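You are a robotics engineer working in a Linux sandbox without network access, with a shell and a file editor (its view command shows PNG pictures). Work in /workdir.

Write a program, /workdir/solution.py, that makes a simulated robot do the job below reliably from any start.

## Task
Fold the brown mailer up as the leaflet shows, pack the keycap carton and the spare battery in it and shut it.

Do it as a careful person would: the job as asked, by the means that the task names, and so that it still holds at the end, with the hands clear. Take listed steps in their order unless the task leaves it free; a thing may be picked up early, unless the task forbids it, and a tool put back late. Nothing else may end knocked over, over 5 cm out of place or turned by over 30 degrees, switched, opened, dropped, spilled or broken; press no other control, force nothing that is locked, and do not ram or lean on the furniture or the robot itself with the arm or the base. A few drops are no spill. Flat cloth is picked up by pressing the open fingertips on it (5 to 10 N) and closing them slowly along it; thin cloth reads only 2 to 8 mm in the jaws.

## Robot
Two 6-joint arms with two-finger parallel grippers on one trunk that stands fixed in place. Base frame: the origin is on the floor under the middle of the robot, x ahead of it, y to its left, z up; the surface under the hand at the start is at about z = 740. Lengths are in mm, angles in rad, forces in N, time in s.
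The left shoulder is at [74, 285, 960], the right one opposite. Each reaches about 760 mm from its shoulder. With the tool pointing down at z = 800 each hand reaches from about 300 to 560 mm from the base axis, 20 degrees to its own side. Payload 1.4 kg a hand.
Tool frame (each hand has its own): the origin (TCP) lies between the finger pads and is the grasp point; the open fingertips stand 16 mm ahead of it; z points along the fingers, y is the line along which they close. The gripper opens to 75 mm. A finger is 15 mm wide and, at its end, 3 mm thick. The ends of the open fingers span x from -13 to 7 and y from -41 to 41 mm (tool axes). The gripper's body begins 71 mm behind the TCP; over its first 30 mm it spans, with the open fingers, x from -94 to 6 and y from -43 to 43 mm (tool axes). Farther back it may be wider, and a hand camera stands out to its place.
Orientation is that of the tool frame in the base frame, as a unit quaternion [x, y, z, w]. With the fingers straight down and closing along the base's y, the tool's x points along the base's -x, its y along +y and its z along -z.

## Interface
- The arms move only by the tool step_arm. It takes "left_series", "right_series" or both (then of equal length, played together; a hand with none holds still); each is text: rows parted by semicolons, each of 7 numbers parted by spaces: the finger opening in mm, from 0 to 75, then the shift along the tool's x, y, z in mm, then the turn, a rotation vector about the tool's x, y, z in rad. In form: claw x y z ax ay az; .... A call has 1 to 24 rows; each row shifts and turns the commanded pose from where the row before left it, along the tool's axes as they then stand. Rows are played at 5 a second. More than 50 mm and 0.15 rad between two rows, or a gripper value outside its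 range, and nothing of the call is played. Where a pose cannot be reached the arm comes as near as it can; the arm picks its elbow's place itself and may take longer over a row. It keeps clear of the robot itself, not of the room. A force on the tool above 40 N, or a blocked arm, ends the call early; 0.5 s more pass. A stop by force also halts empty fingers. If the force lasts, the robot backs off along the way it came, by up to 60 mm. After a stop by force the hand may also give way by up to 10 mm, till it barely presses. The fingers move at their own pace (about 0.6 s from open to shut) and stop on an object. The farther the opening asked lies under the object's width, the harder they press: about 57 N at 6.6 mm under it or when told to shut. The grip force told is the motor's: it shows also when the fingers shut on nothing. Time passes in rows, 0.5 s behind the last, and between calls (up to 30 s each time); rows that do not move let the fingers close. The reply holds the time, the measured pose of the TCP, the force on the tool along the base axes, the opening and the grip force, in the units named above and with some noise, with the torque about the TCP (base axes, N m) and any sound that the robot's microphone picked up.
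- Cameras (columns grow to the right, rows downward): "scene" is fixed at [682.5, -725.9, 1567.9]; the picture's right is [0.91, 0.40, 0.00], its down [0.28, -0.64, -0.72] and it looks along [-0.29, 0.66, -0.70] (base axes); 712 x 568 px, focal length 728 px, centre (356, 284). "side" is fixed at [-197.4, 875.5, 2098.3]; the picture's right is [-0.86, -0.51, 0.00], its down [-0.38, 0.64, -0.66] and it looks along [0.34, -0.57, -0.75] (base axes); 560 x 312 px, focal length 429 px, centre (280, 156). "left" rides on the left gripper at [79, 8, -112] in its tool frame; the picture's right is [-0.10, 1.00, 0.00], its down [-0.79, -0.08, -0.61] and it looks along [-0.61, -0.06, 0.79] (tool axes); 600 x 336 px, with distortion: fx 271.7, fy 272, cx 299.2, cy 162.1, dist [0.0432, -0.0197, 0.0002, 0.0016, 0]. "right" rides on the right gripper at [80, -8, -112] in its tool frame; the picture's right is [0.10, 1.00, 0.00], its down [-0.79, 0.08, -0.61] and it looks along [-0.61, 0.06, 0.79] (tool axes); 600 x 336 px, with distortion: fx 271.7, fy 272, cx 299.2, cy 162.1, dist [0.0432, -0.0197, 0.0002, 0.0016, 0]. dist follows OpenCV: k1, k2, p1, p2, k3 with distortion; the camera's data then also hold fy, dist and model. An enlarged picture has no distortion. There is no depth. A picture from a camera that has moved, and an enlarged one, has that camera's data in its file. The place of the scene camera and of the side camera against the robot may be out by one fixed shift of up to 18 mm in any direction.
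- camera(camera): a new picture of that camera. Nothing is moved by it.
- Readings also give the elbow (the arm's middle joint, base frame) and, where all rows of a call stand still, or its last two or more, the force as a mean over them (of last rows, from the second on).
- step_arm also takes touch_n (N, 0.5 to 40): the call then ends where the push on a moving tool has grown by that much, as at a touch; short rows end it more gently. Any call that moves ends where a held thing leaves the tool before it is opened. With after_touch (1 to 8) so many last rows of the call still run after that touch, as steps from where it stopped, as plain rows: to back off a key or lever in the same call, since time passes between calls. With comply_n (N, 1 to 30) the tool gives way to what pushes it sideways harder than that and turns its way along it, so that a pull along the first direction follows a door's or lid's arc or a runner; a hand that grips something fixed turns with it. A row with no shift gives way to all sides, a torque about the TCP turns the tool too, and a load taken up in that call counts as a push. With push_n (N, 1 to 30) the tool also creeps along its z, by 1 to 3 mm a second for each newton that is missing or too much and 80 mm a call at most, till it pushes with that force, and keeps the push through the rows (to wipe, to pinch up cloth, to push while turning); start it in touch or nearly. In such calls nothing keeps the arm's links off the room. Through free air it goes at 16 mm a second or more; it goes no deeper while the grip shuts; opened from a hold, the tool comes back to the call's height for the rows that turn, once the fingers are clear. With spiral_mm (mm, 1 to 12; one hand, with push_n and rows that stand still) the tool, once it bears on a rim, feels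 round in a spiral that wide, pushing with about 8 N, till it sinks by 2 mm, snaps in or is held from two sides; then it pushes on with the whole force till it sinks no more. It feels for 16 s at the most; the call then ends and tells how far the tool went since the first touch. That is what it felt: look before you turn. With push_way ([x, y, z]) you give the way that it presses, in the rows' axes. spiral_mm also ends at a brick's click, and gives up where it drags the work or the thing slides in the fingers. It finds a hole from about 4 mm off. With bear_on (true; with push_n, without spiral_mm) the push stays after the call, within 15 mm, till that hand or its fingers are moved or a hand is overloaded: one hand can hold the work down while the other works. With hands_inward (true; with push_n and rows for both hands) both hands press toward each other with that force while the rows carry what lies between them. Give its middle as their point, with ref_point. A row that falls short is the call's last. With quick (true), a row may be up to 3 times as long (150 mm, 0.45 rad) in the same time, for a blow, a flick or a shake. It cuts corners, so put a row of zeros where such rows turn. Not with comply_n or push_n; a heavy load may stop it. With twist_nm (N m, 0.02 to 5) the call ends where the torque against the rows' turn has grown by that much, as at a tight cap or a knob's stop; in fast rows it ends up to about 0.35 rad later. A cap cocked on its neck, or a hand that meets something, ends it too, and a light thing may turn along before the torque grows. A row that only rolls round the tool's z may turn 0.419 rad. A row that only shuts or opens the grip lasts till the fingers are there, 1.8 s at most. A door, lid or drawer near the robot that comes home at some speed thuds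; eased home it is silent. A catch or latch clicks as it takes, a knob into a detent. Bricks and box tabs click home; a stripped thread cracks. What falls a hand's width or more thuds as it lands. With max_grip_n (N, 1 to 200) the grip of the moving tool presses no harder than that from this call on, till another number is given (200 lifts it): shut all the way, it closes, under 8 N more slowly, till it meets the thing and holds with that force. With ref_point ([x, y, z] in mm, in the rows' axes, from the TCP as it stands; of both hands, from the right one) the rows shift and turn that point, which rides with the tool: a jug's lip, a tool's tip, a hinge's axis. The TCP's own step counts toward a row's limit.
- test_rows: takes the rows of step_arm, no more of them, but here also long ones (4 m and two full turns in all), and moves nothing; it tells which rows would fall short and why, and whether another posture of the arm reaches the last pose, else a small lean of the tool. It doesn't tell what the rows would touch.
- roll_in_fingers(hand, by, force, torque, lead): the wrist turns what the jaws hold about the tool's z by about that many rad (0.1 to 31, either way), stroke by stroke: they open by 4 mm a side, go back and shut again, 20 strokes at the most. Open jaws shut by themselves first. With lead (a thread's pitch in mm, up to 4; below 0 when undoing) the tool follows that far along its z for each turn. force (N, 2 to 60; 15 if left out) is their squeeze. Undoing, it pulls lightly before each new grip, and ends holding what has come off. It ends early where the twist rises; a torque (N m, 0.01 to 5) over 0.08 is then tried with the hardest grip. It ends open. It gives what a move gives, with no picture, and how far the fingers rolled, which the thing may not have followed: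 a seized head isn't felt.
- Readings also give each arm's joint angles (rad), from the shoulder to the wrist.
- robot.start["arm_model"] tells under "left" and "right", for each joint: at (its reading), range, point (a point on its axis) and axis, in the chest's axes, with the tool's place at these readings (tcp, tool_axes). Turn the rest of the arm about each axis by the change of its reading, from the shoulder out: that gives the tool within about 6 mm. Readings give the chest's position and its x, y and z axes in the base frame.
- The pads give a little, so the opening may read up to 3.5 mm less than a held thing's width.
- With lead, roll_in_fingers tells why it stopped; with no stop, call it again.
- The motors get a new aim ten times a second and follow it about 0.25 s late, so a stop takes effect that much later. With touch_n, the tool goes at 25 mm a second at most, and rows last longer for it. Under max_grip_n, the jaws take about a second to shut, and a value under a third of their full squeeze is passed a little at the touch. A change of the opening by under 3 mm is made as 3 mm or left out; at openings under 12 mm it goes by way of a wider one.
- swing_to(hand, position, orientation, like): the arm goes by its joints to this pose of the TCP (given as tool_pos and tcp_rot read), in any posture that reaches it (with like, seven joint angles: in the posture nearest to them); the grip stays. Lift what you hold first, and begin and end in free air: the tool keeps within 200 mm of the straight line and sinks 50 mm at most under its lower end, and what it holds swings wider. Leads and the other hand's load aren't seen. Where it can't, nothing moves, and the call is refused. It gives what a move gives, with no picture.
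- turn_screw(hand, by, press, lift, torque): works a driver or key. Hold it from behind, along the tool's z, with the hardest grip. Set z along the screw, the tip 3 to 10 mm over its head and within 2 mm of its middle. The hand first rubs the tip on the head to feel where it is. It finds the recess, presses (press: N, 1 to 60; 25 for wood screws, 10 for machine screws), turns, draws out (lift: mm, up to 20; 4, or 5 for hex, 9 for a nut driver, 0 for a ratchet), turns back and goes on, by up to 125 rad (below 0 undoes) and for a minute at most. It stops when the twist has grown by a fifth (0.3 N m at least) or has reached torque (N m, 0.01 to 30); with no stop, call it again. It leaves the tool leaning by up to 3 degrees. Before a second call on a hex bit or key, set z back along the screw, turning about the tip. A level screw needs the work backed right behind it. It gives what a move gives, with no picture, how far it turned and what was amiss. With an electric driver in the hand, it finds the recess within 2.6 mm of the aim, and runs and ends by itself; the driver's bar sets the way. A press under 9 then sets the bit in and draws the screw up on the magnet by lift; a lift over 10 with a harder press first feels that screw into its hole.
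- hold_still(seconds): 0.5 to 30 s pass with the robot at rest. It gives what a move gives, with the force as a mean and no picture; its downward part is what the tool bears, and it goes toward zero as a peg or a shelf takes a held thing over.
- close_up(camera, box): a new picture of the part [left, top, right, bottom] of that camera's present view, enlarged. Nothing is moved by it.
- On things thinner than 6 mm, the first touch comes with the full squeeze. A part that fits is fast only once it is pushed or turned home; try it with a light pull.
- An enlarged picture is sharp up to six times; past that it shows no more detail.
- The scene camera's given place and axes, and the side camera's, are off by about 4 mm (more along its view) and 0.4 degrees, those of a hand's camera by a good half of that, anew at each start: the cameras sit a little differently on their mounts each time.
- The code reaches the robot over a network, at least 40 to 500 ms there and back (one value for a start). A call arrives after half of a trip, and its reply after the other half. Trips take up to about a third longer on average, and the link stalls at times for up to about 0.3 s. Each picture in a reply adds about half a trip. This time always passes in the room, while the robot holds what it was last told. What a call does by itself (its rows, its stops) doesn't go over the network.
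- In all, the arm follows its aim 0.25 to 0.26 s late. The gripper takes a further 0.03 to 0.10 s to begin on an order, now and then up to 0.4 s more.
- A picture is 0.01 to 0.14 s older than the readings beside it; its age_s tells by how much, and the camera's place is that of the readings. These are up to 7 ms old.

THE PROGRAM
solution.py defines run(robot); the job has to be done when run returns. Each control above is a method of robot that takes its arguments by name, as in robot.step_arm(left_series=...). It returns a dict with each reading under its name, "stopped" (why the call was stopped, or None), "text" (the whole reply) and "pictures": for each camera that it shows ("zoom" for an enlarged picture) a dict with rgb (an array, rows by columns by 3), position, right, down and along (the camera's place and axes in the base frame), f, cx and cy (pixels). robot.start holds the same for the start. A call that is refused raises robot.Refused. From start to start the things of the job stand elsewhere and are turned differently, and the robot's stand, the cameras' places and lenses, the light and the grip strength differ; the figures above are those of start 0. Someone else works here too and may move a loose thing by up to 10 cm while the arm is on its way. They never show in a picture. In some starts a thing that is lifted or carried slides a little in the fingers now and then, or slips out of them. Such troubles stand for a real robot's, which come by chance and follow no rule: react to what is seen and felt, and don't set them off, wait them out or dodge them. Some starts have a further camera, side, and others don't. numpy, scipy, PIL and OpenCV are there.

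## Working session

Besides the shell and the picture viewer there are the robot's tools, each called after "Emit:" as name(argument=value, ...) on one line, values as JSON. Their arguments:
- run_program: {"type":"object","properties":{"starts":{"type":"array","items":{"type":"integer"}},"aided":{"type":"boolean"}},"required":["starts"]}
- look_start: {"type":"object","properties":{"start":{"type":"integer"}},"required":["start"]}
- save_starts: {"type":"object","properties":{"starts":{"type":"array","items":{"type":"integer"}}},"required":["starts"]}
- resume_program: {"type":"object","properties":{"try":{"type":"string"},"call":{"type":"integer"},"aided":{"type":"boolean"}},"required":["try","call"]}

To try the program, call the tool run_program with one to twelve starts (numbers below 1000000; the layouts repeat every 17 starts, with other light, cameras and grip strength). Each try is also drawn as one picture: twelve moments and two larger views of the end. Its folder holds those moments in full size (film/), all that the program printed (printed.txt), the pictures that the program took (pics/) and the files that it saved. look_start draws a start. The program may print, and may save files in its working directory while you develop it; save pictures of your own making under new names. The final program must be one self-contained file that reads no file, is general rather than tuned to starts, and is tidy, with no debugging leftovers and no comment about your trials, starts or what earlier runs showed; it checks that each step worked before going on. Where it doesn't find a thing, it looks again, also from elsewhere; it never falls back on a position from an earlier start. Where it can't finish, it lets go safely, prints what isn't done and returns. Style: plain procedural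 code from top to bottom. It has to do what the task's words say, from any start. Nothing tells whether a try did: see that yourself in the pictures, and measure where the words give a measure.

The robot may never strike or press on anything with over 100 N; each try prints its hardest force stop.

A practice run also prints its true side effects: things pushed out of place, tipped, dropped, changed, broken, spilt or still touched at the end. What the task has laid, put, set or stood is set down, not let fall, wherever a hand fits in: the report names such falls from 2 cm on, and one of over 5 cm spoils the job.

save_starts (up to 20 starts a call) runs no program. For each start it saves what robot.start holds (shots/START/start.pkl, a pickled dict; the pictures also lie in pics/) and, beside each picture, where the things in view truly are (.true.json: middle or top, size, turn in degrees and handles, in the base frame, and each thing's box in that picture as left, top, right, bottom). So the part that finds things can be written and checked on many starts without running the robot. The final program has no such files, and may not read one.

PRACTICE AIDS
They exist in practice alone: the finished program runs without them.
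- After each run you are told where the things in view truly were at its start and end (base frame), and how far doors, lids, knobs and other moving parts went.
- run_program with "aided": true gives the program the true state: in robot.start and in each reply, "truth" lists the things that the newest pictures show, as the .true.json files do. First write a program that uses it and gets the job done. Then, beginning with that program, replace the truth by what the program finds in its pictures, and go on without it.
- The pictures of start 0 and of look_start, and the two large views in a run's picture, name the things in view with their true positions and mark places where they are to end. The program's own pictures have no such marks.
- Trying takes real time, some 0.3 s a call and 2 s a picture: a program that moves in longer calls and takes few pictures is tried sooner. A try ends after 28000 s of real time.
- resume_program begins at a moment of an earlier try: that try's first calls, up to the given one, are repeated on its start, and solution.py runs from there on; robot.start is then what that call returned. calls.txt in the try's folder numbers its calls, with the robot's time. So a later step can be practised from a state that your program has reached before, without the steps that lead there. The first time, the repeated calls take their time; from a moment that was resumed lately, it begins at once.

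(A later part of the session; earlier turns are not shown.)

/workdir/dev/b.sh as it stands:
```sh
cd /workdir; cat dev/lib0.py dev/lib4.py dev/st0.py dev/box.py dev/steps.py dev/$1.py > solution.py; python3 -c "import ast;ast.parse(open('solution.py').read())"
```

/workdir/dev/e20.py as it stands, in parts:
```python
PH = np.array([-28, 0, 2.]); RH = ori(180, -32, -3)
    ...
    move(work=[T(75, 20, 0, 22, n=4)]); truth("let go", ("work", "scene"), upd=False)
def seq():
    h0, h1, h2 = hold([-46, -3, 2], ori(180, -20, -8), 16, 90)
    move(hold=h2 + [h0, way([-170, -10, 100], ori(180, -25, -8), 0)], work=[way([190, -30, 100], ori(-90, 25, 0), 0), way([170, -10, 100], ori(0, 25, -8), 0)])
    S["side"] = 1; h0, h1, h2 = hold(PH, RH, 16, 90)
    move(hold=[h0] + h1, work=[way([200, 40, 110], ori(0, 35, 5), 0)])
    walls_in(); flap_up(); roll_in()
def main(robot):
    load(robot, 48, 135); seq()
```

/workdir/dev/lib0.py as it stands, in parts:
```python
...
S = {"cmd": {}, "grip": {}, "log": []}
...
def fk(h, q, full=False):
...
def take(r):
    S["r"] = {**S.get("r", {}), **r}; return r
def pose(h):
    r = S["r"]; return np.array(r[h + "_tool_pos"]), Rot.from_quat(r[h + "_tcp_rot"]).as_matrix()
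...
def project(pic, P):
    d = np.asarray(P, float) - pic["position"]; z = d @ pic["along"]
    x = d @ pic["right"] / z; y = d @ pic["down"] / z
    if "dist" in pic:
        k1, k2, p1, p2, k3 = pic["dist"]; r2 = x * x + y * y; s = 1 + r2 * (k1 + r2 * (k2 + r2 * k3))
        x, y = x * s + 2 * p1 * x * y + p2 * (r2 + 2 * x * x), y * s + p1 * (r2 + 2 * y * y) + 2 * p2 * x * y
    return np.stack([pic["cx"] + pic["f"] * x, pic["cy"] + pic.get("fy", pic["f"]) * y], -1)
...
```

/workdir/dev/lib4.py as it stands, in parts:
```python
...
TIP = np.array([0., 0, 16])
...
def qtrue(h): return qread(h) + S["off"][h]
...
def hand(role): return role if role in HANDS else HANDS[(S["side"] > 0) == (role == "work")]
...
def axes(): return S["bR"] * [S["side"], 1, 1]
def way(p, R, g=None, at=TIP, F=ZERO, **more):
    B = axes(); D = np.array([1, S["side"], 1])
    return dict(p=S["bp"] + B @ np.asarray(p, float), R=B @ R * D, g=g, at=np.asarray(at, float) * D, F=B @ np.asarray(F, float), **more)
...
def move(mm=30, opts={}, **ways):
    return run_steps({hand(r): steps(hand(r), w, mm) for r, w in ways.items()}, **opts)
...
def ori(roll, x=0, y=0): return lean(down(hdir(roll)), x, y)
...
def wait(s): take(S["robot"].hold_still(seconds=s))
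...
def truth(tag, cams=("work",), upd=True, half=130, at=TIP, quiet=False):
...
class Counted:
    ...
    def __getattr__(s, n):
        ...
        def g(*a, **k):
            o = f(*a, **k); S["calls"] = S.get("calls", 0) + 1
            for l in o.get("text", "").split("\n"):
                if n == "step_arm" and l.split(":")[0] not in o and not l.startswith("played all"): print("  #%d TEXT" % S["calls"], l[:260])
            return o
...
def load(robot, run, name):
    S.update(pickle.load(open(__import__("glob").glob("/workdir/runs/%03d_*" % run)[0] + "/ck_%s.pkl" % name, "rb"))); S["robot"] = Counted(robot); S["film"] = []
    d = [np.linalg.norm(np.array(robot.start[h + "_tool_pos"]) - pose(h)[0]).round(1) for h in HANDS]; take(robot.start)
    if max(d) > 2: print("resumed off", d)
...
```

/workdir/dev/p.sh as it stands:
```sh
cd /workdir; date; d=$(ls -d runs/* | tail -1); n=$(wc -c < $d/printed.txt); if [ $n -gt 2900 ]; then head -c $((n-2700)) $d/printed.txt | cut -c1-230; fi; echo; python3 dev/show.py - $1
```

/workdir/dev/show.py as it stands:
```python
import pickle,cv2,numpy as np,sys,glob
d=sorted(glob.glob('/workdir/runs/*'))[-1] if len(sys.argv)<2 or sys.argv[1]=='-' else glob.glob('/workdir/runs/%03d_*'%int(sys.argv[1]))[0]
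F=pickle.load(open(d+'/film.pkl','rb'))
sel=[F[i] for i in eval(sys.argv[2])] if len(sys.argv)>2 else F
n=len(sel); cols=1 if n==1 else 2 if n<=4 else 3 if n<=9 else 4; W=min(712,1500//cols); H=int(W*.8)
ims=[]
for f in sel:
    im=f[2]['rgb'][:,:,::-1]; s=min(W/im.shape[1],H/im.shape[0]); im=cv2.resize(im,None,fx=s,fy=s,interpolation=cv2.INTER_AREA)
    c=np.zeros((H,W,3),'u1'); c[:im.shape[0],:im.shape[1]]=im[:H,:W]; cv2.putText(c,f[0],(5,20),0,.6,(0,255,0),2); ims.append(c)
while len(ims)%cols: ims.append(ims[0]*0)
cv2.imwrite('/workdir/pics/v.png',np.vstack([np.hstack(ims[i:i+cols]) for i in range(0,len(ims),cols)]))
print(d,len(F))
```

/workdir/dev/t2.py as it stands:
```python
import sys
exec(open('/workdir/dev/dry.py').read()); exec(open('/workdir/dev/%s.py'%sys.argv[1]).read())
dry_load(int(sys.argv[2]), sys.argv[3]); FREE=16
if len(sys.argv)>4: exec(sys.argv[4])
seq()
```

View /workdir/pics/v.png

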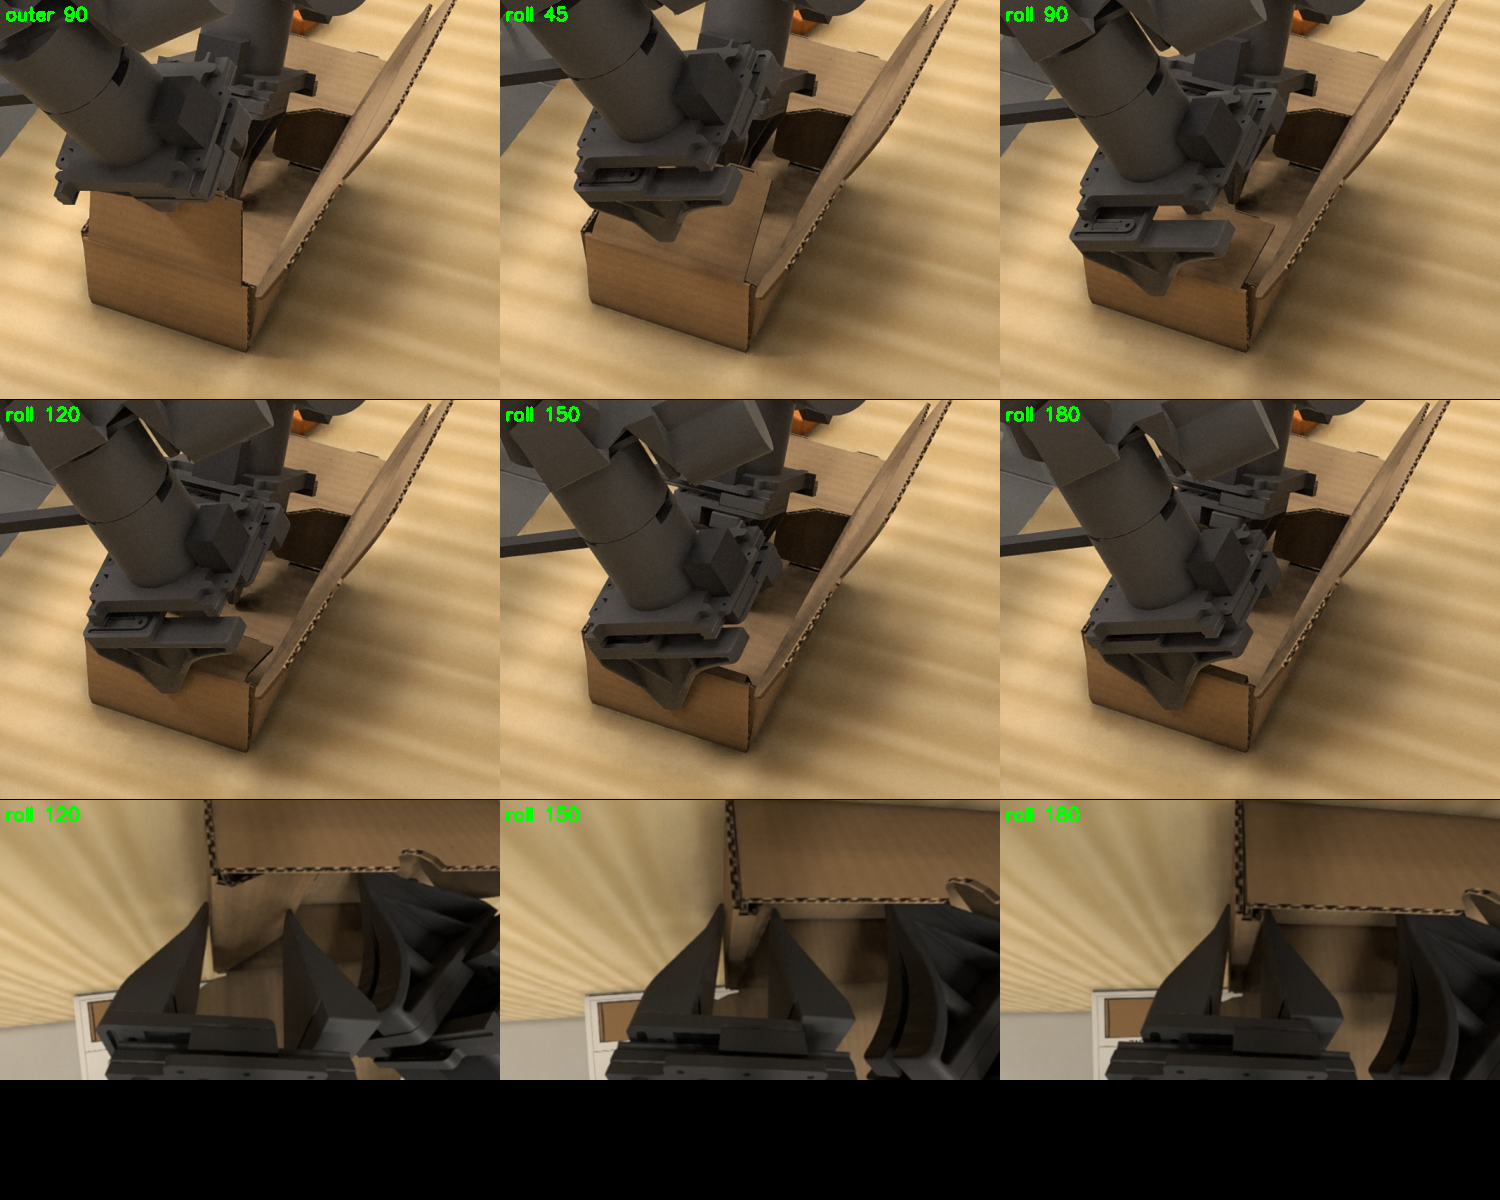

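```bash
cd /workdir; python3 - <<'E'
s=open('dev/e20.py').read()
s=s[:s.index('def seq():')]+'''def seq():
    def T(x, z, lx, g=0, F=(0, 0), **k):
        R = ori(-90, lx, -25); return way([x, 4, z], R, g, TIP, [F[0], 0, F[1]], **k)
    def rd(tag): print("   w", S["r"][hand("work") + "_grip_width"], S["r"][hand("work") + "_gripper_force"]); truth(tag, upd=False)
    rd("0"); wait(2); rd("wait")
    for f in (25, 35, 57):
        move(opts=dict(max_grip_n=f), work=[T(85, 19, 1, 0, (0, -1.5), n=8)]); rd("f%d" % f)
    move(opts=dict(max_grip_n=200), work=[T(85, 19, 1, 0, (0, -1.5), n=6)]); rd("full")
    move(work=[T(85, 19, 0, 40, n=5)]); rd("open")
    move(work=[T(85, 100, 10, 40)]); truth("up", ("work", "scene"))
def main(robot):
    load(robot, 51, 188); seq()
'''
open('dev/e22.py','w').write(s)
E
sh dev/b.sh e22
```

```text
(no output)
```

Emit:
resume_program(try="051_start0", call=188, aided=true)

```text
start 0: the program ran to its end; ended at 369 s after 16 calls; force stops 0; side effects: spares box is still touched; picture: runs/052_start0/film.png
truly, at the start (base frame, mm): brown mailer middle [357.0, -96.0, 741.0], turned -88.0 degrees; keycap carton middle [335.0, -398.0, 748.0], turned -5.0 degrees; brown mailer inside top [361.0, -96.0, 743.0], turned -88.0 degrees; spare battery middle [322.0, 237.0, 749.0], turned -27.0 degrees; brown mailer left front ear middle [271.0, 10.0, 741.0], turned to -0.0 degrees (shut 90.0, open 0.0); brown mailer left outer wall middle [354.0, 23.0, 741.0], turned to -0.0 degrees (shut 90.0, open 0.0); brown mailer left wall top middle [353.0, 56.0, 741.0], turned to 0.0 degrees (shut 90.0, open 0.0); brown mailer left inner wall middle [352.0, 90.0, 741.0], turned to 0.0 degrees (shut 90.0, open 0.0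); brown mailer front wall middle [273.0, -99.0, 741.0], turned to 0.0 degrees (shut 90.0, open 0.0); brown mailer left back ear middle [437.0, 15.0, 741.0], turned to 0.0 degrees (shut 90.0, open 0.0); brown mailer back wall middle [442.0, -94.0, 741.0], turned to -0.0 degrees (shut 90.0, open 0.0); brown mailer right front ear middle [277.0, -207.0, 741.0], turned to -0.0 degrees (shut 90.0, open 0.0); brown mailer left lid wing middle [522.0, 8.0, 741.0], turned to 0.0 degrees (shut 90.0, open 0.0); brown mailer right outer wall middle [360.0, -215.0, 741.0], turned to -0.0 degrees (shut 90.0, open 0.0); brown mailer lid middle [524.0, -92.0, 741.0], turned to -0.0 degrees (shut 90.0, open 0.0); brown mailer right back ear middle [443.0, -203.0, 741.0], turned to 0.0 degrees (shut 90.0, open 0.0)
truly, at the end (base frame, mm): brown mailer middle [377.0, -4.0, 741.0], turned -89.0 degrees; keycap carton middle [335.0, -398.0, 748.0], turned -5.0 degrees; brown mailer inside top [381.0, -4.0, 743.0], turned -89.0 degrees; spare battery middle [322.0, 243.0, 749.0], turned -19.0 degrees; brown mailer right wall top middle [378.0, -89.0, 804.0], turned to 69.4 degrees (shut 90.0, open 0.0); brown mailer left front ear middle [343.0, 76.0, 772.0], turned to 101.8 degrees (shut 90.0, open 0.0); brown mailer left back ear middle [410.0, 78.0, 773.0], turned to 97.7 degrees (shut 90.0, open 0.0); brown mailer front wall middle [320.0, -5.0, 772.0], turned to 85.2 degrees (shut 90.0, open 0.0); brown mailer back wall middle [434.0, -4.0, 772.0], turned to 83.8 degrees (shut 90.0, open 0.0); brown mailer right inner wall middle [378.0, -86.0, 775.0], turned to 109.4 degrees (shut 90.0, open 0.0); brown mailer right outer wall middle [378.0, -93.0, 772.0], turned to 89.8 degrees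 (shut 90.0, open 0.0); brown mailer left outer wall middle [376.0, 115.0, 742.0], turned to 0.1 degrees (shut 90.0, open 0.0); brown mailer right front ear middle [345.0, -90.0, 773.0], turned to 89.5 degrees (shut 90.0, open 0.0); brown mailer right lid wing middle [459.0, -103.0, 851.0], turned to 1.3 degrees (shut 90.0, open 0.0); brown mailer right back ear middle [411.0, -89.0, 773.0], turned to 89.5 degrees (shut 90.0, open 0.0); brown mailer left wall top middle [375.0, 149.0, 742.0], turned to -0.2 degrees (shut 90.0, open 0.0)
truly, parts that move: brown mailer left front ear turns from 90 (shut) to 0 (open) degrees: -0 at the start, -0 to 101.8 on the way, 101.8 at the end; brown mailer left outer wall turns from 90 (shut) to 0 (open) degrees: -0 at the start, -0 to 0.1 on the way, 0.1 at the end; brown mailer left wall top turns from 90 (shut) to 0 (open) degrees: 0 at the start, -0.2 to 0 on the way, -0.2 at the end; brown mailer left inner wall turns from 90 (shut) to 0 (open) degrees: 0 at the start, 0 to 0 on the way, 0 at the end; brown mailer front wall turns from 90 (shut) to 0 (open) degrees: 0 at the start, 0 to 87.1 on the way, 85.2 at the end; brown mailer left back ear turns from 90 (shut) to 0 (open) degrees: 0 at the start, 0 to 97.7 on the way, 97.7 at the end; brown mailer back wall turns from 90 (shut) to 0 (open) degrees: -0 at the start, -0 to 84 on the way, 83.8 at the end; brown mailer right front ear turns from 90 (shut) to 0 (open) degrees: -0 at the start, -0 to 109.3 on the way, 89.5 at the end
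   w 21.4 20.5
[0 t=353 #189] box [0 0 0] +0  | H -30 -4 3 (2 -0 -17 |20|) W 75 6 24 (-1.8 1.5 -4.1)
   w 21.0 21.5
[wait t=356 #191] box [0 0 0] +0 outerR=90 | H -30 -4 3 (2 -0 -17 |21|) W 75 6 24 (-1.9 1.4 -4.1)
   w 20.2 21.0
[f25 t=358 #193] box [0 0 0] +0 bearR=89 fearR=89 innerR=75 | H -30 -4 3 (2 -0 -17 |20|) W 78 6 23 (1.2 1.3 -2.9)
   w 18.9 32.5
[f35 t=361 #195] box [0 0 0] +0 innerR=81 topR=85 | H -30 -4 3 (2 -0 -17 |21|) W 78 7 23 (1.2 1.2 -2.7)
   w 8.4 57.0
[f57 t=363 #197] box [0 0 0] +0 innerR=110 topR=70 | H -30 -4 3 (2 -0 -17 |21|) W 84 7 23 (-0.1 1.1 -3.6)
   w 8.4 57.3
[full t=365 #199] box [0 0 0] +0  | H -30 -4 3 (2 -0 -17 |19|) W 84 7 23 (-0.2 1.2 -3.7)
   w 39.5 0.0
[open t=367 #201] box [0 0 0] +0  | H -30 -4 3 (2 -0 -17 |21|) W 85 5 19 (-0.0 0.2 -0.2)
[up t=369 #204] box [0 0 0] +0  | H -30 -4 3 (2 -0 -17 |21|) W 86 1 99 (0.0 0.0 0.1)
```

```bash
cd /workdir; python3 - <<'E'
import pickle
for c in (193,195,197,199,201,204):
    S=pickle.load(open('runs/052_start0/ck_%d.pkl'%c,'rb'))
    print(c,{k:v for k,v in S['r'].items() if 'sound' in k or 'hear' in k or 'mic' in k}, {k:round(v,1) for k,v in S['ang'].items() if k in('topR','innerR','outerR')})
print(S['r'].keys()); print(S['r']['text'][:600])
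E
python3 dev/show.py - "[4,5,7,8]"
```

```text
193 {} {'innerR': 75.3, 'outerR': 88.9, 'topR': 89.0}
195 {} {'innerR': 80.7, 'outerR': 89.3, 'topR': 85.0}
197 {} {'innerR': 109.8, 'outerR': 89.9, 'topR': 70.3}
199 {} {'innerR': 109.7, 'outerR': 89.9, 'topR': 70.4}
201 {} {'innerR': 109.4, 'outerR': 89.8, 'topR': 69.4}
204 {} {'innerR': 109.4, 'outerR': 89.8, 'topR': 69.4}
dict_keys(['stopped', 'text', 't', 'left_tool_pos', 'left_tcp_rot', 'left_contact_force', 'left_wrist_torque', 'left_grip_width', 'left_gripper_force', 'left_joint angles', 'left_elbow', 'right_tool_pos', 'right_tcp_rot', 'right_contact_force', 'right_wrist_torque', 'right_grip_width', 'right_gripper_force', 'right_joint angles', 'right_elbow', 'chest position', 'chest axes', 'truth', 'pictures', 'arm_model', "left joints allow a turn about the tool's z of", "right joints allow a turn about the tool's z of", 'taken', 'left_mean force', 'right_mean force', 'the left forearm leant on something, up to 4 N', 'the left forearm leant on something, up to 7 N', '3.18 times; it has an f, cx and cy of its own', '3.28 times; it has an f, cx and cy of its own'])
3.28 times; it has an f, cx and cy of its own
/workdir/runs/052_start0 9
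```

View /workdir/pics/v.png

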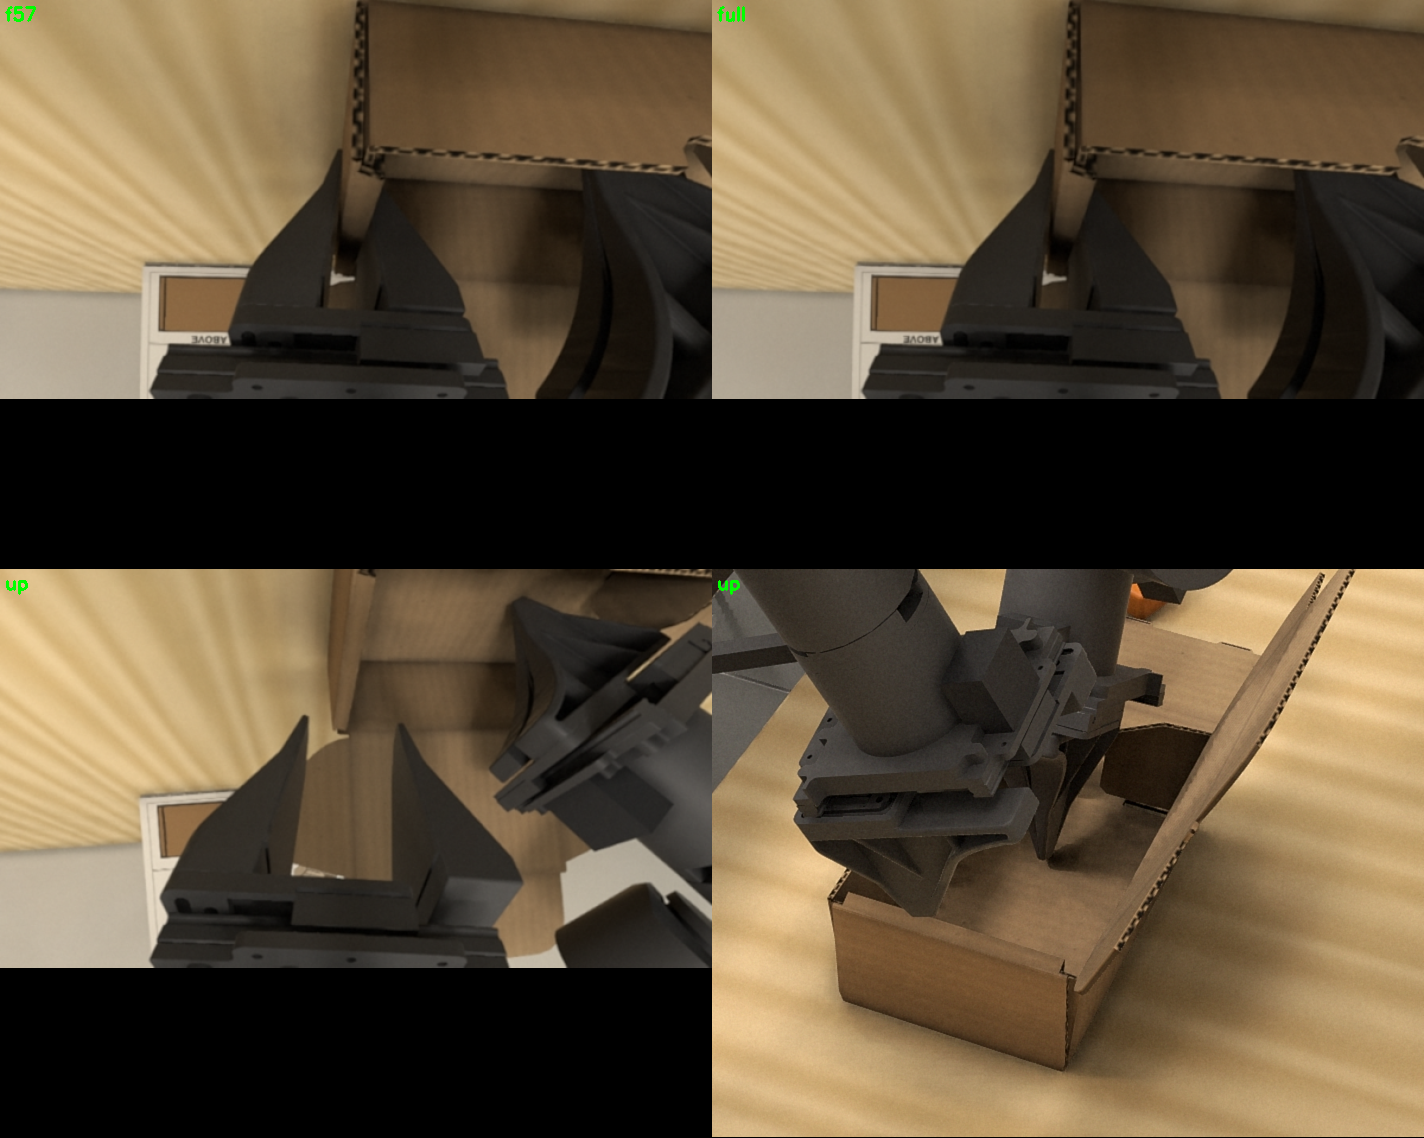

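```bash
cd /workdir; python3 - <<'E'
s=open('dev/lib4.py').read()
s=s.replace('''if n == "step_arm" and l.split(":")[0] not in o and not l.startswith("played all"): print''','''if n in ("step_arm", "hold_still") and not l.startswith(("played all", "t:", "left_", "right_", "chest", "left joints", "right joints", "truth", "taken")): print''')
open('dev/lib4.py','w').write(s)
s=open('dev/e20.py').read()
s=s[:s.index('def seq():')]+'''def seq():
    def T(x, z, lx, g=0, F=(0, 0), **k):
        R = ori(-90, lx, -25); return way([x, 0, z], R, g, TIP + [6, 0, 0], [F[0], 0, F[1]], **k)
    move(work=[T(83, 80, 3, 0, n=5), T(83, 65, 3, 0, mm=5)])
    for f in (6, 12, 18, 24):
        move(work=[T(83, 65, 3, 0, (0, -f), n=5)]); truth("f%d" % f, upd=False)
    move(work=[T(83, 65, 3, 0, n=6), T(86, 100, 10, 0)]); truth("up", ("work", "scene"))
def main(robot):
    load(robot, 52, 204); seq()
'''
open('dev/e22.py','w').write(s)
E
sh dev/b.sh e22; grep -n "leant\|click\|sound" runs/05*/printed.txt runs/04*/printed.txt | head
```

```text
(no output)
```

Emit:
resume_program(try="052_start0", call=204, aided=true)

```text
start 0: the program ran to its end; ended at 381 s after 12 calls; force stops 0; side effects: spares box is still touched; picture: runs/053_start0/film.png
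truly, at the start (base frame, mm): brown mailer middle [357.0, -96.0, 741.0], turned -88.0 degrees; keycap carton middle [335.0, -398.0, 748.0], turned -5.0 degrees; brown mailer inside top [361.0, -96.0, 743.0], turned -88.0 degrees; spare battery middle [322.0, 237.0, 749.0], turned -27.0 degrees; brown mailer left front ear middle [271.0, 10.0, 741.0], turned to -0.0 degrees (shut 90.0, open 0.0); brown mailer left outer wall middle [354.0, 23.0, 741.0], turned to -0.0 degrees (shut 90.0, open 0.0); brown mailer left wall top middle [353.0, 56.0, 741.0], turned to 0.0 degrees (shut 90.0, open 0.0); brown mailer left inner wall middle [352.0, 90.0, 741.0], turned to 0.0 degrees (shut 90.0, open 0.0); brown mailer front wall middle [273.0, -99.0, 741.0], turned to 0.0 degrees (shut 90.0, open 0.0); brown mailer left back ear middle [437.0, 15.0, 741.0], turned to 0.0 degrees (shut 90.0, open 0.0); brown mailer back wall middle [442.0, -94.0, 741.0], turned to -0.0 degrees (shut 90.0, open 0.0); brown mailer right front ear middle [277.0, -207.0, 741.0], turned to -0.0 degrees (shut 90.0, open 0.0); brown mailer left lid wing middle [522.0, 8.0, 741.0], turned to 0.0 degrees (shut 90.0, open 0.0); brown mailer right outer wall middle [360.0, -215.0, 741.0], turned to -0.0 degrees (shut 90.0, open 0.0); brown mailer lid middle [524.0, -92.0, 741.0], turned to -0.0 degrees (shut 90.0, open 0.0); brown mailer right back ear middle [443.0, -203.0, 741.0], turned to 0.0 degrees (shut 90.0, open 0.0)
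truly, at the end (base frame, mm): brown mailer middle [377.0, -4.0, 741.0], turned -89.0 degrees; keycap carton middle [335.0, -398.0, 748.0], turned -5.0 degrees; brown mailer inside top [381.0, -4.0, 743.0], turned -89.0 degrees; spare battery middle [322.0, 243.0, 749.0], turned -19.0 degrees; brown mailer right wall top middle [378.0, -89.0, 804.0], turned to 69.4 degrees (shut 90.0, open 0.0); brown mailer left front ear middle [343.0, 75.0, 772.0], turned to 101.8 degrees (shut 90.0, open 0.0); brown mailer left back ear middle [410.0, 78.0, 773.0], turned to 97.6 degrees (shut 90.0, open 0.0); brown mailer front wall middle [320.0, -5.0, 772.0], turned to 85.2 degrees (shut 90.0, open 0.0); brown mailer back wall middle [434.0, -4.0, 772.0], turned to 83.8 degrees (shut 90.0, open 0.0); brown mailer right inner wall middle [378.0, -86.0, 775.0], turned to 109.2 degrees (shut 90.0, open 0.0); brown mailer right outer wall middle [378.0, -93.0, 772.0], turned to 89.8 degrees (shut 90.0, open 0.0); brown mailer left outer wall middle [376.0, 115.0, 742.0], turned to 0.1 degrees (shut 90.0, open 0.0); brown mailer right lid wing middle [459.0, -103.0, 851.0], turned to 1.3 degrees (shut 90.0, open 0.0); brown mailer right front ear middle [345.0, -90.0, 773.0], turned to 89.5 degrees (shut 90.0, open 0.0); brown mailer right back ear middle [411.0, -89.0, 773.0], turned to 89.5 degrees (shut 90.0, open 0.0); brown mailer left wall top middle [375.0, 149.0, 742.0], turned to -0.2 degrees (shut 90.0, open 0.0)
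truly, parts that move: brown mailer left front ear turns from 90 (shut) to 0 (open) degrees: -0 at the start, -0 to 101.8 on the way, 101.8 at the end; brown mailer left outer wall turns from 90 (shut) to 0 (open) degrees: -0 at the start, -0 to 0.1 on the way, 0.1 at the end; brown mailer left wall top turns from 90 (shut) to 0 (open) degrees: 0 at the start, -0.2 to 0 on the way, -0.2 at the end; brown mailer left inner wall turns from 90 (shut) to 0 (open) degrees: 0 at the start, 0 to 0 on the way, 0 at the end; brown mailer front wall turns from 90 (shut) to 0 (open) degrees: 0 at the start, 0 to 85.3 on the way, 85.2 at the end; brown mailer left back ear turns from 90 (shut) to 0 (open) degrees: 0 at the start, 0 to 97.7 on the way, 97.6 at the end; brown mailer back wall turns from 90 (shut) to 0 (open) degrees: -0 at the start, -0 to 84 on the way, 83.8 at the end; brown mailer right front ear turns from 90 (shut) to 0 (open) degrees: -0 at the start, -0 to 92.4 on the way, 89.5 at the end
[f6 t=373 #207] box [0 0 0] +0  | H -30 -4 3 (2 -0 -17 |20|) W 84 3 67 (0.2 0.1 -5.7)
[f12 t=375 #209] box [0 0 0] +0  | H -30 -4 3 (2 -0 -17 |20|) W 84 2 66 (0.3 0.2 -11.5)
[f18 t=376 #211] box [0 0 0] +0  | H -30 -4 3 (2 -0 -17 |19|) W 85 1 65 (0.4 0.1 -17.2)
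[f24 t=378 #213] box [0 0 0] +0  | H -30 -4 3 (2 -0 -17 |19|) W 87 -3 60 (0.9 -0.4 -21.4)
[up t=381 #216] box [0 0 0] +0  | H -30 -4 3 (2 -0 -17 |21|) W 85 5 102 (0.3 -0.4 0.8)
```

```bash
cd /workdir; python3 - <<'E'
s=open('dev/e20.py').read()
s=s[:s.index('def seq():')]+'''def seq():
    def T(x, z, lx, g=0, F=(0, 0), at=TIP, **k):
        R = ori(-90, lx, -25); return way([x, 0, z], R, g, at, [F[0], 0, F[1]], **k)
    def rd(tag): truth(tag, ("work", "scene"), upd=False); print("   w", S["r"][hand("work") + "_grip_width"], S["r"][hand("work") + "_gripper_force"], [round(S["ang"][k], 1) for k in ("outerR", "topR", "innerR")])
    move(work=[T(85, 80, 2, 35), T(85, 38, 1, 35, mm=10)])
    for g, f in ((10, 14), (16, 22), (24, 30)):
        move(opts=dict(max_grip_n=g), work=[T(85, 38, 1, 0, n=8)]); rd("grip %d" % g)
        move(work=[T(85, 36, 1, 0, (0, -f * .6), n=4), T(85, 28, 1, 0, (0, -f), n=8)]); rd("push %d" % f)
        move(work=[T(85, 28, 1, 0, n=6), T(85, 28, 1, 30, n=4), T(85, 38, 1, 30)]); rd("open")
        if S["ang"]["topR"] > 82: break
    move(work=[T(86, 100, 10, 30)])
def main(robot):
    load(robot, 52, 204); seq()
'''
open('dev/e22.py','w').write(s)
E
sh dev/b.sh e22
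```

```text
(no output)
```

Emit:
resume_program(try="052_start0", call=204, aided=true)

```text
start 0: the program ran to its end; ended at 398 s after 26 calls; force stops 0; side effects: spares box is still touched; spares box right side is still touched; spares box right inner is still touched; picture: runs/054_start0/film.png
truly, at the start (base frame, mm): brown mailer middle [357.0, -96.0, 741.0], turned -88.0 degrees; keycap carton middle [335.0, -398.0, 748.0], turned -5.0 degrees; brown mailer inside top [361.0, -96.0, 743.0], turned -88.0 degrees; spare battery middle [322.0, 237.0, 749.0], turned -27.0 degrees; brown mailer left front ear middle [271.0, 10.0, 741.0], turned to -0.0 degrees (shut 90.0, open 0.0); brown mailer left outer wall middle [354.0, 23.0, 741.0], turned to -0.0 degrees (shut 90.0, open 0.0); brown mailer left wall top middle [353.0, 56.0, 741.0], turned to 0.0 degrees (shut 90.0, open 0.0); brown mailer left inner wall middle [352.0, 90.0, 741.0], turned to 0.0 degrees (shut 90.0, open 0.0); brown mailer front wall middle [273.0, -99.0, 741.0], turned to 0.0 degrees (shut 90.0, open 0.0); brown mailer left back ear middle [437.0, 15.0, 741.0], turned to 0.0 degrees (shut 90.0, open 0.0); brown mailer back wall middle [442.0, -94.0, 741.0], turned to -0.0 degrees (shut 90.0, open 0.0); brown mailer right front ear middle [277.0, -207.0, 741.0], turned to -0.0 degrees (shut 90.0, open 0.0); brown mailer left lid wing middle [522.0, 8.0, 741.0], turned to 0.0 degrees (shut 90.0, open 0.0); brown mailer right outer wall middle [360.0, -215.0, 741.0], turned to -0.0 degrees (shut 90.0, open 0.0); brown mailer lid middle [524.0, -92.0, 741.0], turned to -0.0 degrees (shut 90.0, open 0.0); brown mailer right back ear middle [443.0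, -203.0, 741.0], turned to 0.0 degrees (shut 90.0, open 0.0)
truly, at the end (base frame, mm): brown mailer middle [377.0, -5.0, 741.0], turned -89.0 degrees; keycap carton middle [335.0, -398.0, 748.0], turned -5.0 degrees; brown mailer inside top [381.0, -5.0, 743.0], turned -89.0 degrees; spare battery middle [322.0, 243.0, 749.0], turned -19.0 degrees; brown mailer right wall top middle [378.0, -90.0, 804.0], turned to 70.4 degrees (shut 90.0, open 0.0); brown mailer right inner wall middle [378.0, -87.0, 775.0], turned to 109.7 degrees (shut 90.0, open 0.0); brown mailer right outer wall middle [378.0, -93.0, 772.0], turned to 89.9 degrees (shut 90.0, open 0.0); brown mailer right front ear middle [345.0, -90.0, 772.0], turned to 89.5 degrees (shut 90.0, open 0.0); brown mailer right back ear middle [412.0, -90.0, 773.0], turned to 89.5 degrees (shut 90.0, open 0.0); brown mailer left front ear middle [343.0, 75.0, 772.0], turned to 101.8 degrees (shut 90.0, open 0.0); brown mailer left back ear middle [410.0, 77.0, 773.0], turned to 97.6 degrees (shut 90.0, open 0.0); brown mailer front wall middle [320.0, -5.0, 772.0], turned to 85.1 degrees (shut 90.0, open 0.0); brown mailer back wall middle [435.0, -4.0, 772.0], turned to 83.4 degrees (shut 90.0, open 0.0); brown mailer left outer wall middle [376.0, 114.0, 742.0], turned to 0.1 degrees (shut 90.0, open 0.0); brown mailer right lid wing middle [460.0, -103.0, 850.0], turned to 1.3 degrees (shut 90.0, open 0.0); brown mailer left wall top middle [375.0, 148.0, 742.0], turned to -0.2 degrees (shut 90.0, open 0.0)
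truly, parts that move: brown mailer left front ear turns from 90 (shut) to 0 (open) degrees: -0 at the start, -0 to 101.8 on the way, 101.8 at the end; brown mailer left outer wall turns from 90 (shut) to 0 (open) degrees: -0 at the start, -0 to 0.1 on the way, 0.1 at the end; brown mailer left wall top turns from 90 (shut) to 0 (open) degrees: 0 at the start, -0.2 to 0 on the way, -0.2 at the end; brown mailer left inner wall turns from 90 (shut) to 0 (open) degrees: 0 at the start, 0 to 0 on the way, 0 at the end; brown mailer front wall turns from 90 (shut) to 0 (open) degrees: 0 at the start, 0 to 85.2 on the way, 85.1 at the end; brown mailer left back ear turns from 90 (shut) to 0 (open) degrees: 0 at the start, 0 to 97.7 on the way, 97.6 at the end; brown mailer back wall turns from 90 (shut) to 0 (open) degrees: -0 at the start, -0 to 83.8 on the way, 83.4 at the end; brown mailer right front ear turns from 90 (shut) to 0 (open) degrees: -0 at the start, -0 to 89.5 on the way, 89.5 at the end
[grip 10 t=374 #208] box [1 0 0] +0  | H -30 -4 3 (2 -0 -17 |20|) W 83 -1 37 (0.4 -0.3 0.8)
   w 8.8 29.0 [89.9, 69.7, 110.3]
[push 14 t=377 #211] box [1 0 0] +0  | H -30 -4 3 (2 -0 -17 |19|) W 84 -3 35 (-0.3 2.1 -19.3)
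   w 8.8 28.9 [89.9, 69.9, 110.1]
[open t=381 #214] box [1 0 0] +0  | H -30 -4 3 (2 -0 -17 |21|) W 84 -1 36 (-0.0 -0.3 0.5)
   w 29.6 0.2 [89.8, 69.4, 109.0]
[grip 16 t=384 #217] box [1 0 0] +0 topR=69 | H -29 -4 3 (2 -0 -17 |21|) W 83 0 39 (-0.1 0.3 -1.1)
   w 9.4 10.5 [90.0, 69.1, 109.7]
[push 22 t=387 #220] box [1 0 0] +0  | H -29 -4 3 (2 -0 -17 |20|) W 87 -7 30 (-0.1 1.6 -25.9)
   w 8.6 36.3 [89.9, 70.0, 110.1]
[open t=391 #223] box [1 0 0] +0  | H -29 -4 3 (2 -0 -17 |21|) W 84 0 39 (-0.2 0.2 -1.0)
   w 29.6 0.1 [89.8, 69.4, 109.0]
[grip 24 t=394 #226] box [1 0 0] +0 topR=70 | H -29 -4 3 (2 -0 -17 |20|) W 84 0 40 (-0.2 0.4 -1.5)
   w 8.6 38.2 [89.9, 70.2, 109.8]
  #227 TEXT right hand out of reach, approached as far as the arm can: row 12 (row 12: the arm would meet the robot's body; short by 5.0 mm and 0.017 rad)
STOP None ["right hand out of reach, approached as far as the arm can: row 12 (row 12: the arm would meet the robot's body; short by 5.0 mm and 0.017 rad)"]
[halt t=397 #230] box [1 0 0] +0  | H -30 -4 3 (2 -0 -17 |19|) W 87 -9 30 (0.1 1.5 -34.4)
```

```bash
cd /workdir; python3 - <<'E'
s=open('dev/e20.py').read()
s=s[:s.index('def seq():')]+'''def zoom(role, P, half, tag):
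    h = hand(role); r = take(S["robot"].camera(camera=h)); pic = r["pictures"][h]
    p, R = fk(h, qtrue(h)); p0, R0 = pose(h); W = S["bp"] + axes() @ np.array(P, float); W = p0 + R0 @ R.T @ (W - p); u, v = project(pic, W)
    s = half * pic["f"] / np.dot(W - pic["position"], pic["along"]); w = s * 600 / 336; u = np.clip(u, w, 600 - w); v = np.clip(v, s, 336 - s)
    r = S["robot"].close_up(camera=h, box=[float(u - w), float(v - s), float(u + w), float(v + s)]); S["film"].append((tag, h, r["pictures"]["zoom"], None, None)); pickle.dump(S["film"], open("film.pkl", "wb"))
def seq():
    move(work=[way([170, 0, 110], ori(-90, 15, -15), 0)])
    move(hold=[way(PH, RH, n=4), way([-10, 0, 40], ori(180, -20, -3)), way([25, -5, 45], ori(180, -10, -10), 75)])
    zoom("hold", [80, 0, 3], 35, "slots"); zoom("hold", [80, -28, 3], 18, "slot")
    move(hold=[way([0, 0, 100], ori(180, -20, -10), 0), way([-120, -10, 110], ori(180, -25, -8), 0)])
    def T(x, z, f=0, g=0, **k): return way([x, 0, z], ori(0, 4, -5), g, TIP, [0, 0, -f], **k)
    def rd(tag): truth(tag, ("work",), upd=False); print("   ", [round(S["ang"][k], 1) for k in ("outerR", "topR", "innerR")])
    move(work=[T(120, 100), T(77, 80), T(77, 66, mm=5)])
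    for f in (8, 16, 22, 28):
        move(work=[T(77, 66, f, n=5)]); rd("f%d" % f)
    move(work=[T(77, 66, n=6), T(86, 100), T(150, 110)]); truth("up", ("work", "scene"))
    move(hold=[way([0, 0, 100], ori(180, -20, -10), 0), way([25, -5, 45], ori(180, -10, -10), 75)])
    zoom("hold", [80, 0, 3], 35, "slots"); zoom("hold", [80, -28, 3], 18, "slot")
def main(robot):
    load(robot, 52, 204); seq()
'''
open('dev/e22.py','w').write(s)
E
python3 dev/t2.py e22 52 204 "zoom=lambda *a:0"; sh dev/b.sh e22
```

```text
  line 56 rows 3       
  line 57 rows 9  gap32@8 CMD32@8    l:front 3@8 l:fearL 6@0 l:bearL 8@0
  line 59 rows 7       
  line 62 rows 20  gap45@19 CMD45@19    
  line 64 rows 5  gap45@0 CMD40@4    
[f8]
    [89.8, 69.4, 109.4]
  line 64 rows 5  gap45@0 CMD41@0    
[f16]
    [89.8, 69.4, 109.4]
  line 64 rows 5  gap45@0     
[f22]
    [89.8, 69.4, 109.4]
  line 64 rows 5  gap45@0     
[f28]
    [89.8, 69.4, 109.4]
  line 65 rows 11  gap45@0 CMD41@4    
[up]
  line 66 rows 7  gap1@6 CMD1@6    l:front 3@6
```

```bash
cd /workdir; sed -i 's/T(86, 100), T(150, 110)\]/T(86, 100), T(210, 110)]/' dev/e22.py; python3 dev/t2.py e22 52 204 "zoom=lambda *a:0" | tail -2; sh dev/b.sh e22
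```

```text
[up]
  line 66 rows 7  gap4@6 CMD4@6    l:front 3@6
```

Emit:
resume_program(try="052_start0", call=204, aided=true)

```text
start 0: the program ran to its end; ended at 394 s after 24 calls; force stops 0; side effects: none; picture: runs/055_start0/film.png
truly, at the start (base frame, mm): brown mailer middle [357.0, -96.0, 741.0], turned -88.0 degrees; keycap carton middle [335.0, -398.0, 748.0], turned -5.0 degrees; brown mailer inside top [361.0, -96.0, 743.0], turned -88.0 degrees; spare battery middle [322.0, 237.0, 749.0], turned -27.0 degrees; brown mailer left front ear middle [271.0, 10.0, 741.0], turned to -0.0 degrees (shut 90.0, open 0.0); brown mailer left outer wall middle [354.0, 23.0, 741.0], turned to -0.0 degrees (shut 90.0, open 0.0); brown mailer left wall top middle [353.0, 56.0, 741.0], turned to 0.0 degrees (shut 90.0, open 0.0); brown mailer left inner wall middle [352.0, 90.0, 741.0], turned to 0.0 degrees (shut 90.0, open 0.0); brown mailer front wall middle [273.0, -99.0, 741.0], turned to 0.0 degrees (shut 90.0, open 0.0); brown mailer left back ear middle [437.0, 15.0, 741.0], turned to 0.0 degrees (shut 90.0, open 0.0); brown mailer back wall middle [442.0, -94.0, 741.0], turned to -0.0 degrees (shut 90.0, open 0.0); brown mailer right front ear middle [277.0, -207.0, 741.0], turned to -0.0 degrees (shut 90.0, open 0.0); brown mailer left lid wing middle [522.0, 8.0, 741.0], turned to 0.0 degrees (shut 90.0, open 0.0); brown mailer right outer wall middle [360.0, -215.0, 741.0], turned to -0.0 degrees (shut 90.0, open 0.0); brown mailer lid middle [524.0, -92.0, 741.0], turned to -0.0 degrees (shut 90.0, open 0.0); brown mailer right back ear middle [443.0, -203.0, 741.0], turned to 0.0 degrees (shut 90.0, open 0.0)
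truly, at the end (base frame, mm): brown mailer middle [377.0, -5.0, 741.0], turned -89.0 degrees; keycap carton middle [335.0, -398.0, 748.0], turned -5.0 degrees; brown mailer inside top [381.0, -5.0, 743.0], turned -89.0 degrees; spare battery middle [322.0, 243.0, 749.0], turned -19.0 degrees; brown mailer front wall middle [321.0, -5.0, 772.0], turned to 85.2 degrees (shut 90.0, open 0.0); brown mailer right front ear middle [345.0, -88.0, 772.0], turned to 94.1 degrees (shut 90.0, open 0.0); brown mailer back wall middle [435.0, -4.0, 772.0], turned to 83.4 degrees (shut 90.0, open 0.0); brown mailer right inner wall middle [378.0, -101.0, 805.0], turned to 64.4 degrees (shut 90.0, open 0.0); brown mailer right back ear middle [412.0, -89.0, 773.0], turned to 91.4 degrees (shut 90.0, open 0.0); brown mailer right outer wall middle [378.0, -112.0, 765.0], turned to 51.2 degrees (shut 90.0, open 0.0); brown mailer right wall top middle [379.0, -131.0, 793.0], turned to 47.4 degrees (shut 90.0, open 0.0); brown mailer lid middle [460.0, -4.0, 850.0], turned to -17.7 degrees (shut 90.0, open 0.0); brown mailer left front ear middle [343.0, 75.0, 772.0], turned to 101.8 degrees (shut 90.0, open 0.0); brown mailer left back ear middle [410.0, 77.0, 773.0], turned to 97.6 degrees (shut 90.0, open 0.0); brown mailer right lid wing middle [461.0, -103.0, 850.0], turned to 1.3 degrees (shut 90.0, open 0.0); brown mailer left outer wall middle [376.0, 114.0, 742.0], turned to 0.1 degrees (shut 90.0, open 0.0)
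truly, parts that move: brown mailer left front ear turns from 90 (shut) to 0 (open) degrees: -0 at the start, -0 to 101.8 on the way, 101.8 at the end; brown mailer left outer wall turns from 90 (shut) to 0 (open) degrees: -0 at the start, -0 to 0.1 on the way, 0.1 at the end; brown mailer left wall top turns from 90 (shut) to 0 (open) degrees: 0 at the start, -0.2 to 0 on the way, -0.2 at the end; brown mailer left inner wall turns from 90 (shut) to 0 (open) degrees: 0 at the start, 0 to 0.1 on the way, 0.1 at the end; brown mailer front wall turns from 90 (shut) to 0 (open) degrees: 0 at the start, 0 to 85.6 on the way, 85.2 at the end; brown mailer left back ear turns from 90 (shut) to 0 (open) degrees: 0 at the start, 0 to 97.7 on the way, 97.6 at the end; brown mailer back wall turns from 90 (shut) to 0 (open) degrees: -0 at the start, -0 to 84.8 on the way, 83.4 at the end; brown mailer right front ear turns from 90 (shut) to 0 (open) degrees: -0 at the start, -0 to 96 on the way, 94.1 at the end
[f8 t=382 #214] box [1 0 0] +0 bearR=96 innerR=67 outerR=54 topR=51 | H -121 -12 107 (-1 -0 2 |4|) W 72 -1 65 (0.9 0.0 -7.3)
    [54.0, 51.0, 67.4]
[f16 t=384 #216] box [1 0 0] +0 back=84 bearR=103 fearR=94 innerR=68 outerR=57 topR=50 | H -121 -12 107 (-1 -0 2 |2|) W 69 -1 63 (1.2 -0.2 -14.2)
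    [56.6, 49.9, 68.5]
[f22 t=385 #218] box [1 0 0] +0 bearR=104 fearR=95 innerR=70 topR=49 | H -121 -12 107 (-1 -0 2 |3|) W 70 -2 62 (1.1 -0.2 -20.2)
    [57.1, 48.8, 69.7]
[f28 t=387 #220] box [1 0 0] +0 innerR=72 topR=46 | H -121 -12 107 (-1 -0 2 |3|) W 71 -4 60 (1.0 -0.5 -25.2)
    [57.6, 46.3, 72.4]
[up t=391 #223] box [1 0 0] +0 innerR=64 outerR=51 topR=47 | H -122 -12 107 (-1 -0 2 |3|) W 210 0 110 (-0.1 -0.2 0.2)
```

```bash
cd /workdir; sh dev/p.sh "[0,1,4,-1]"
```

```text
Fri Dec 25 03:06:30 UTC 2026

/workdir/runs/055_start0 10
```

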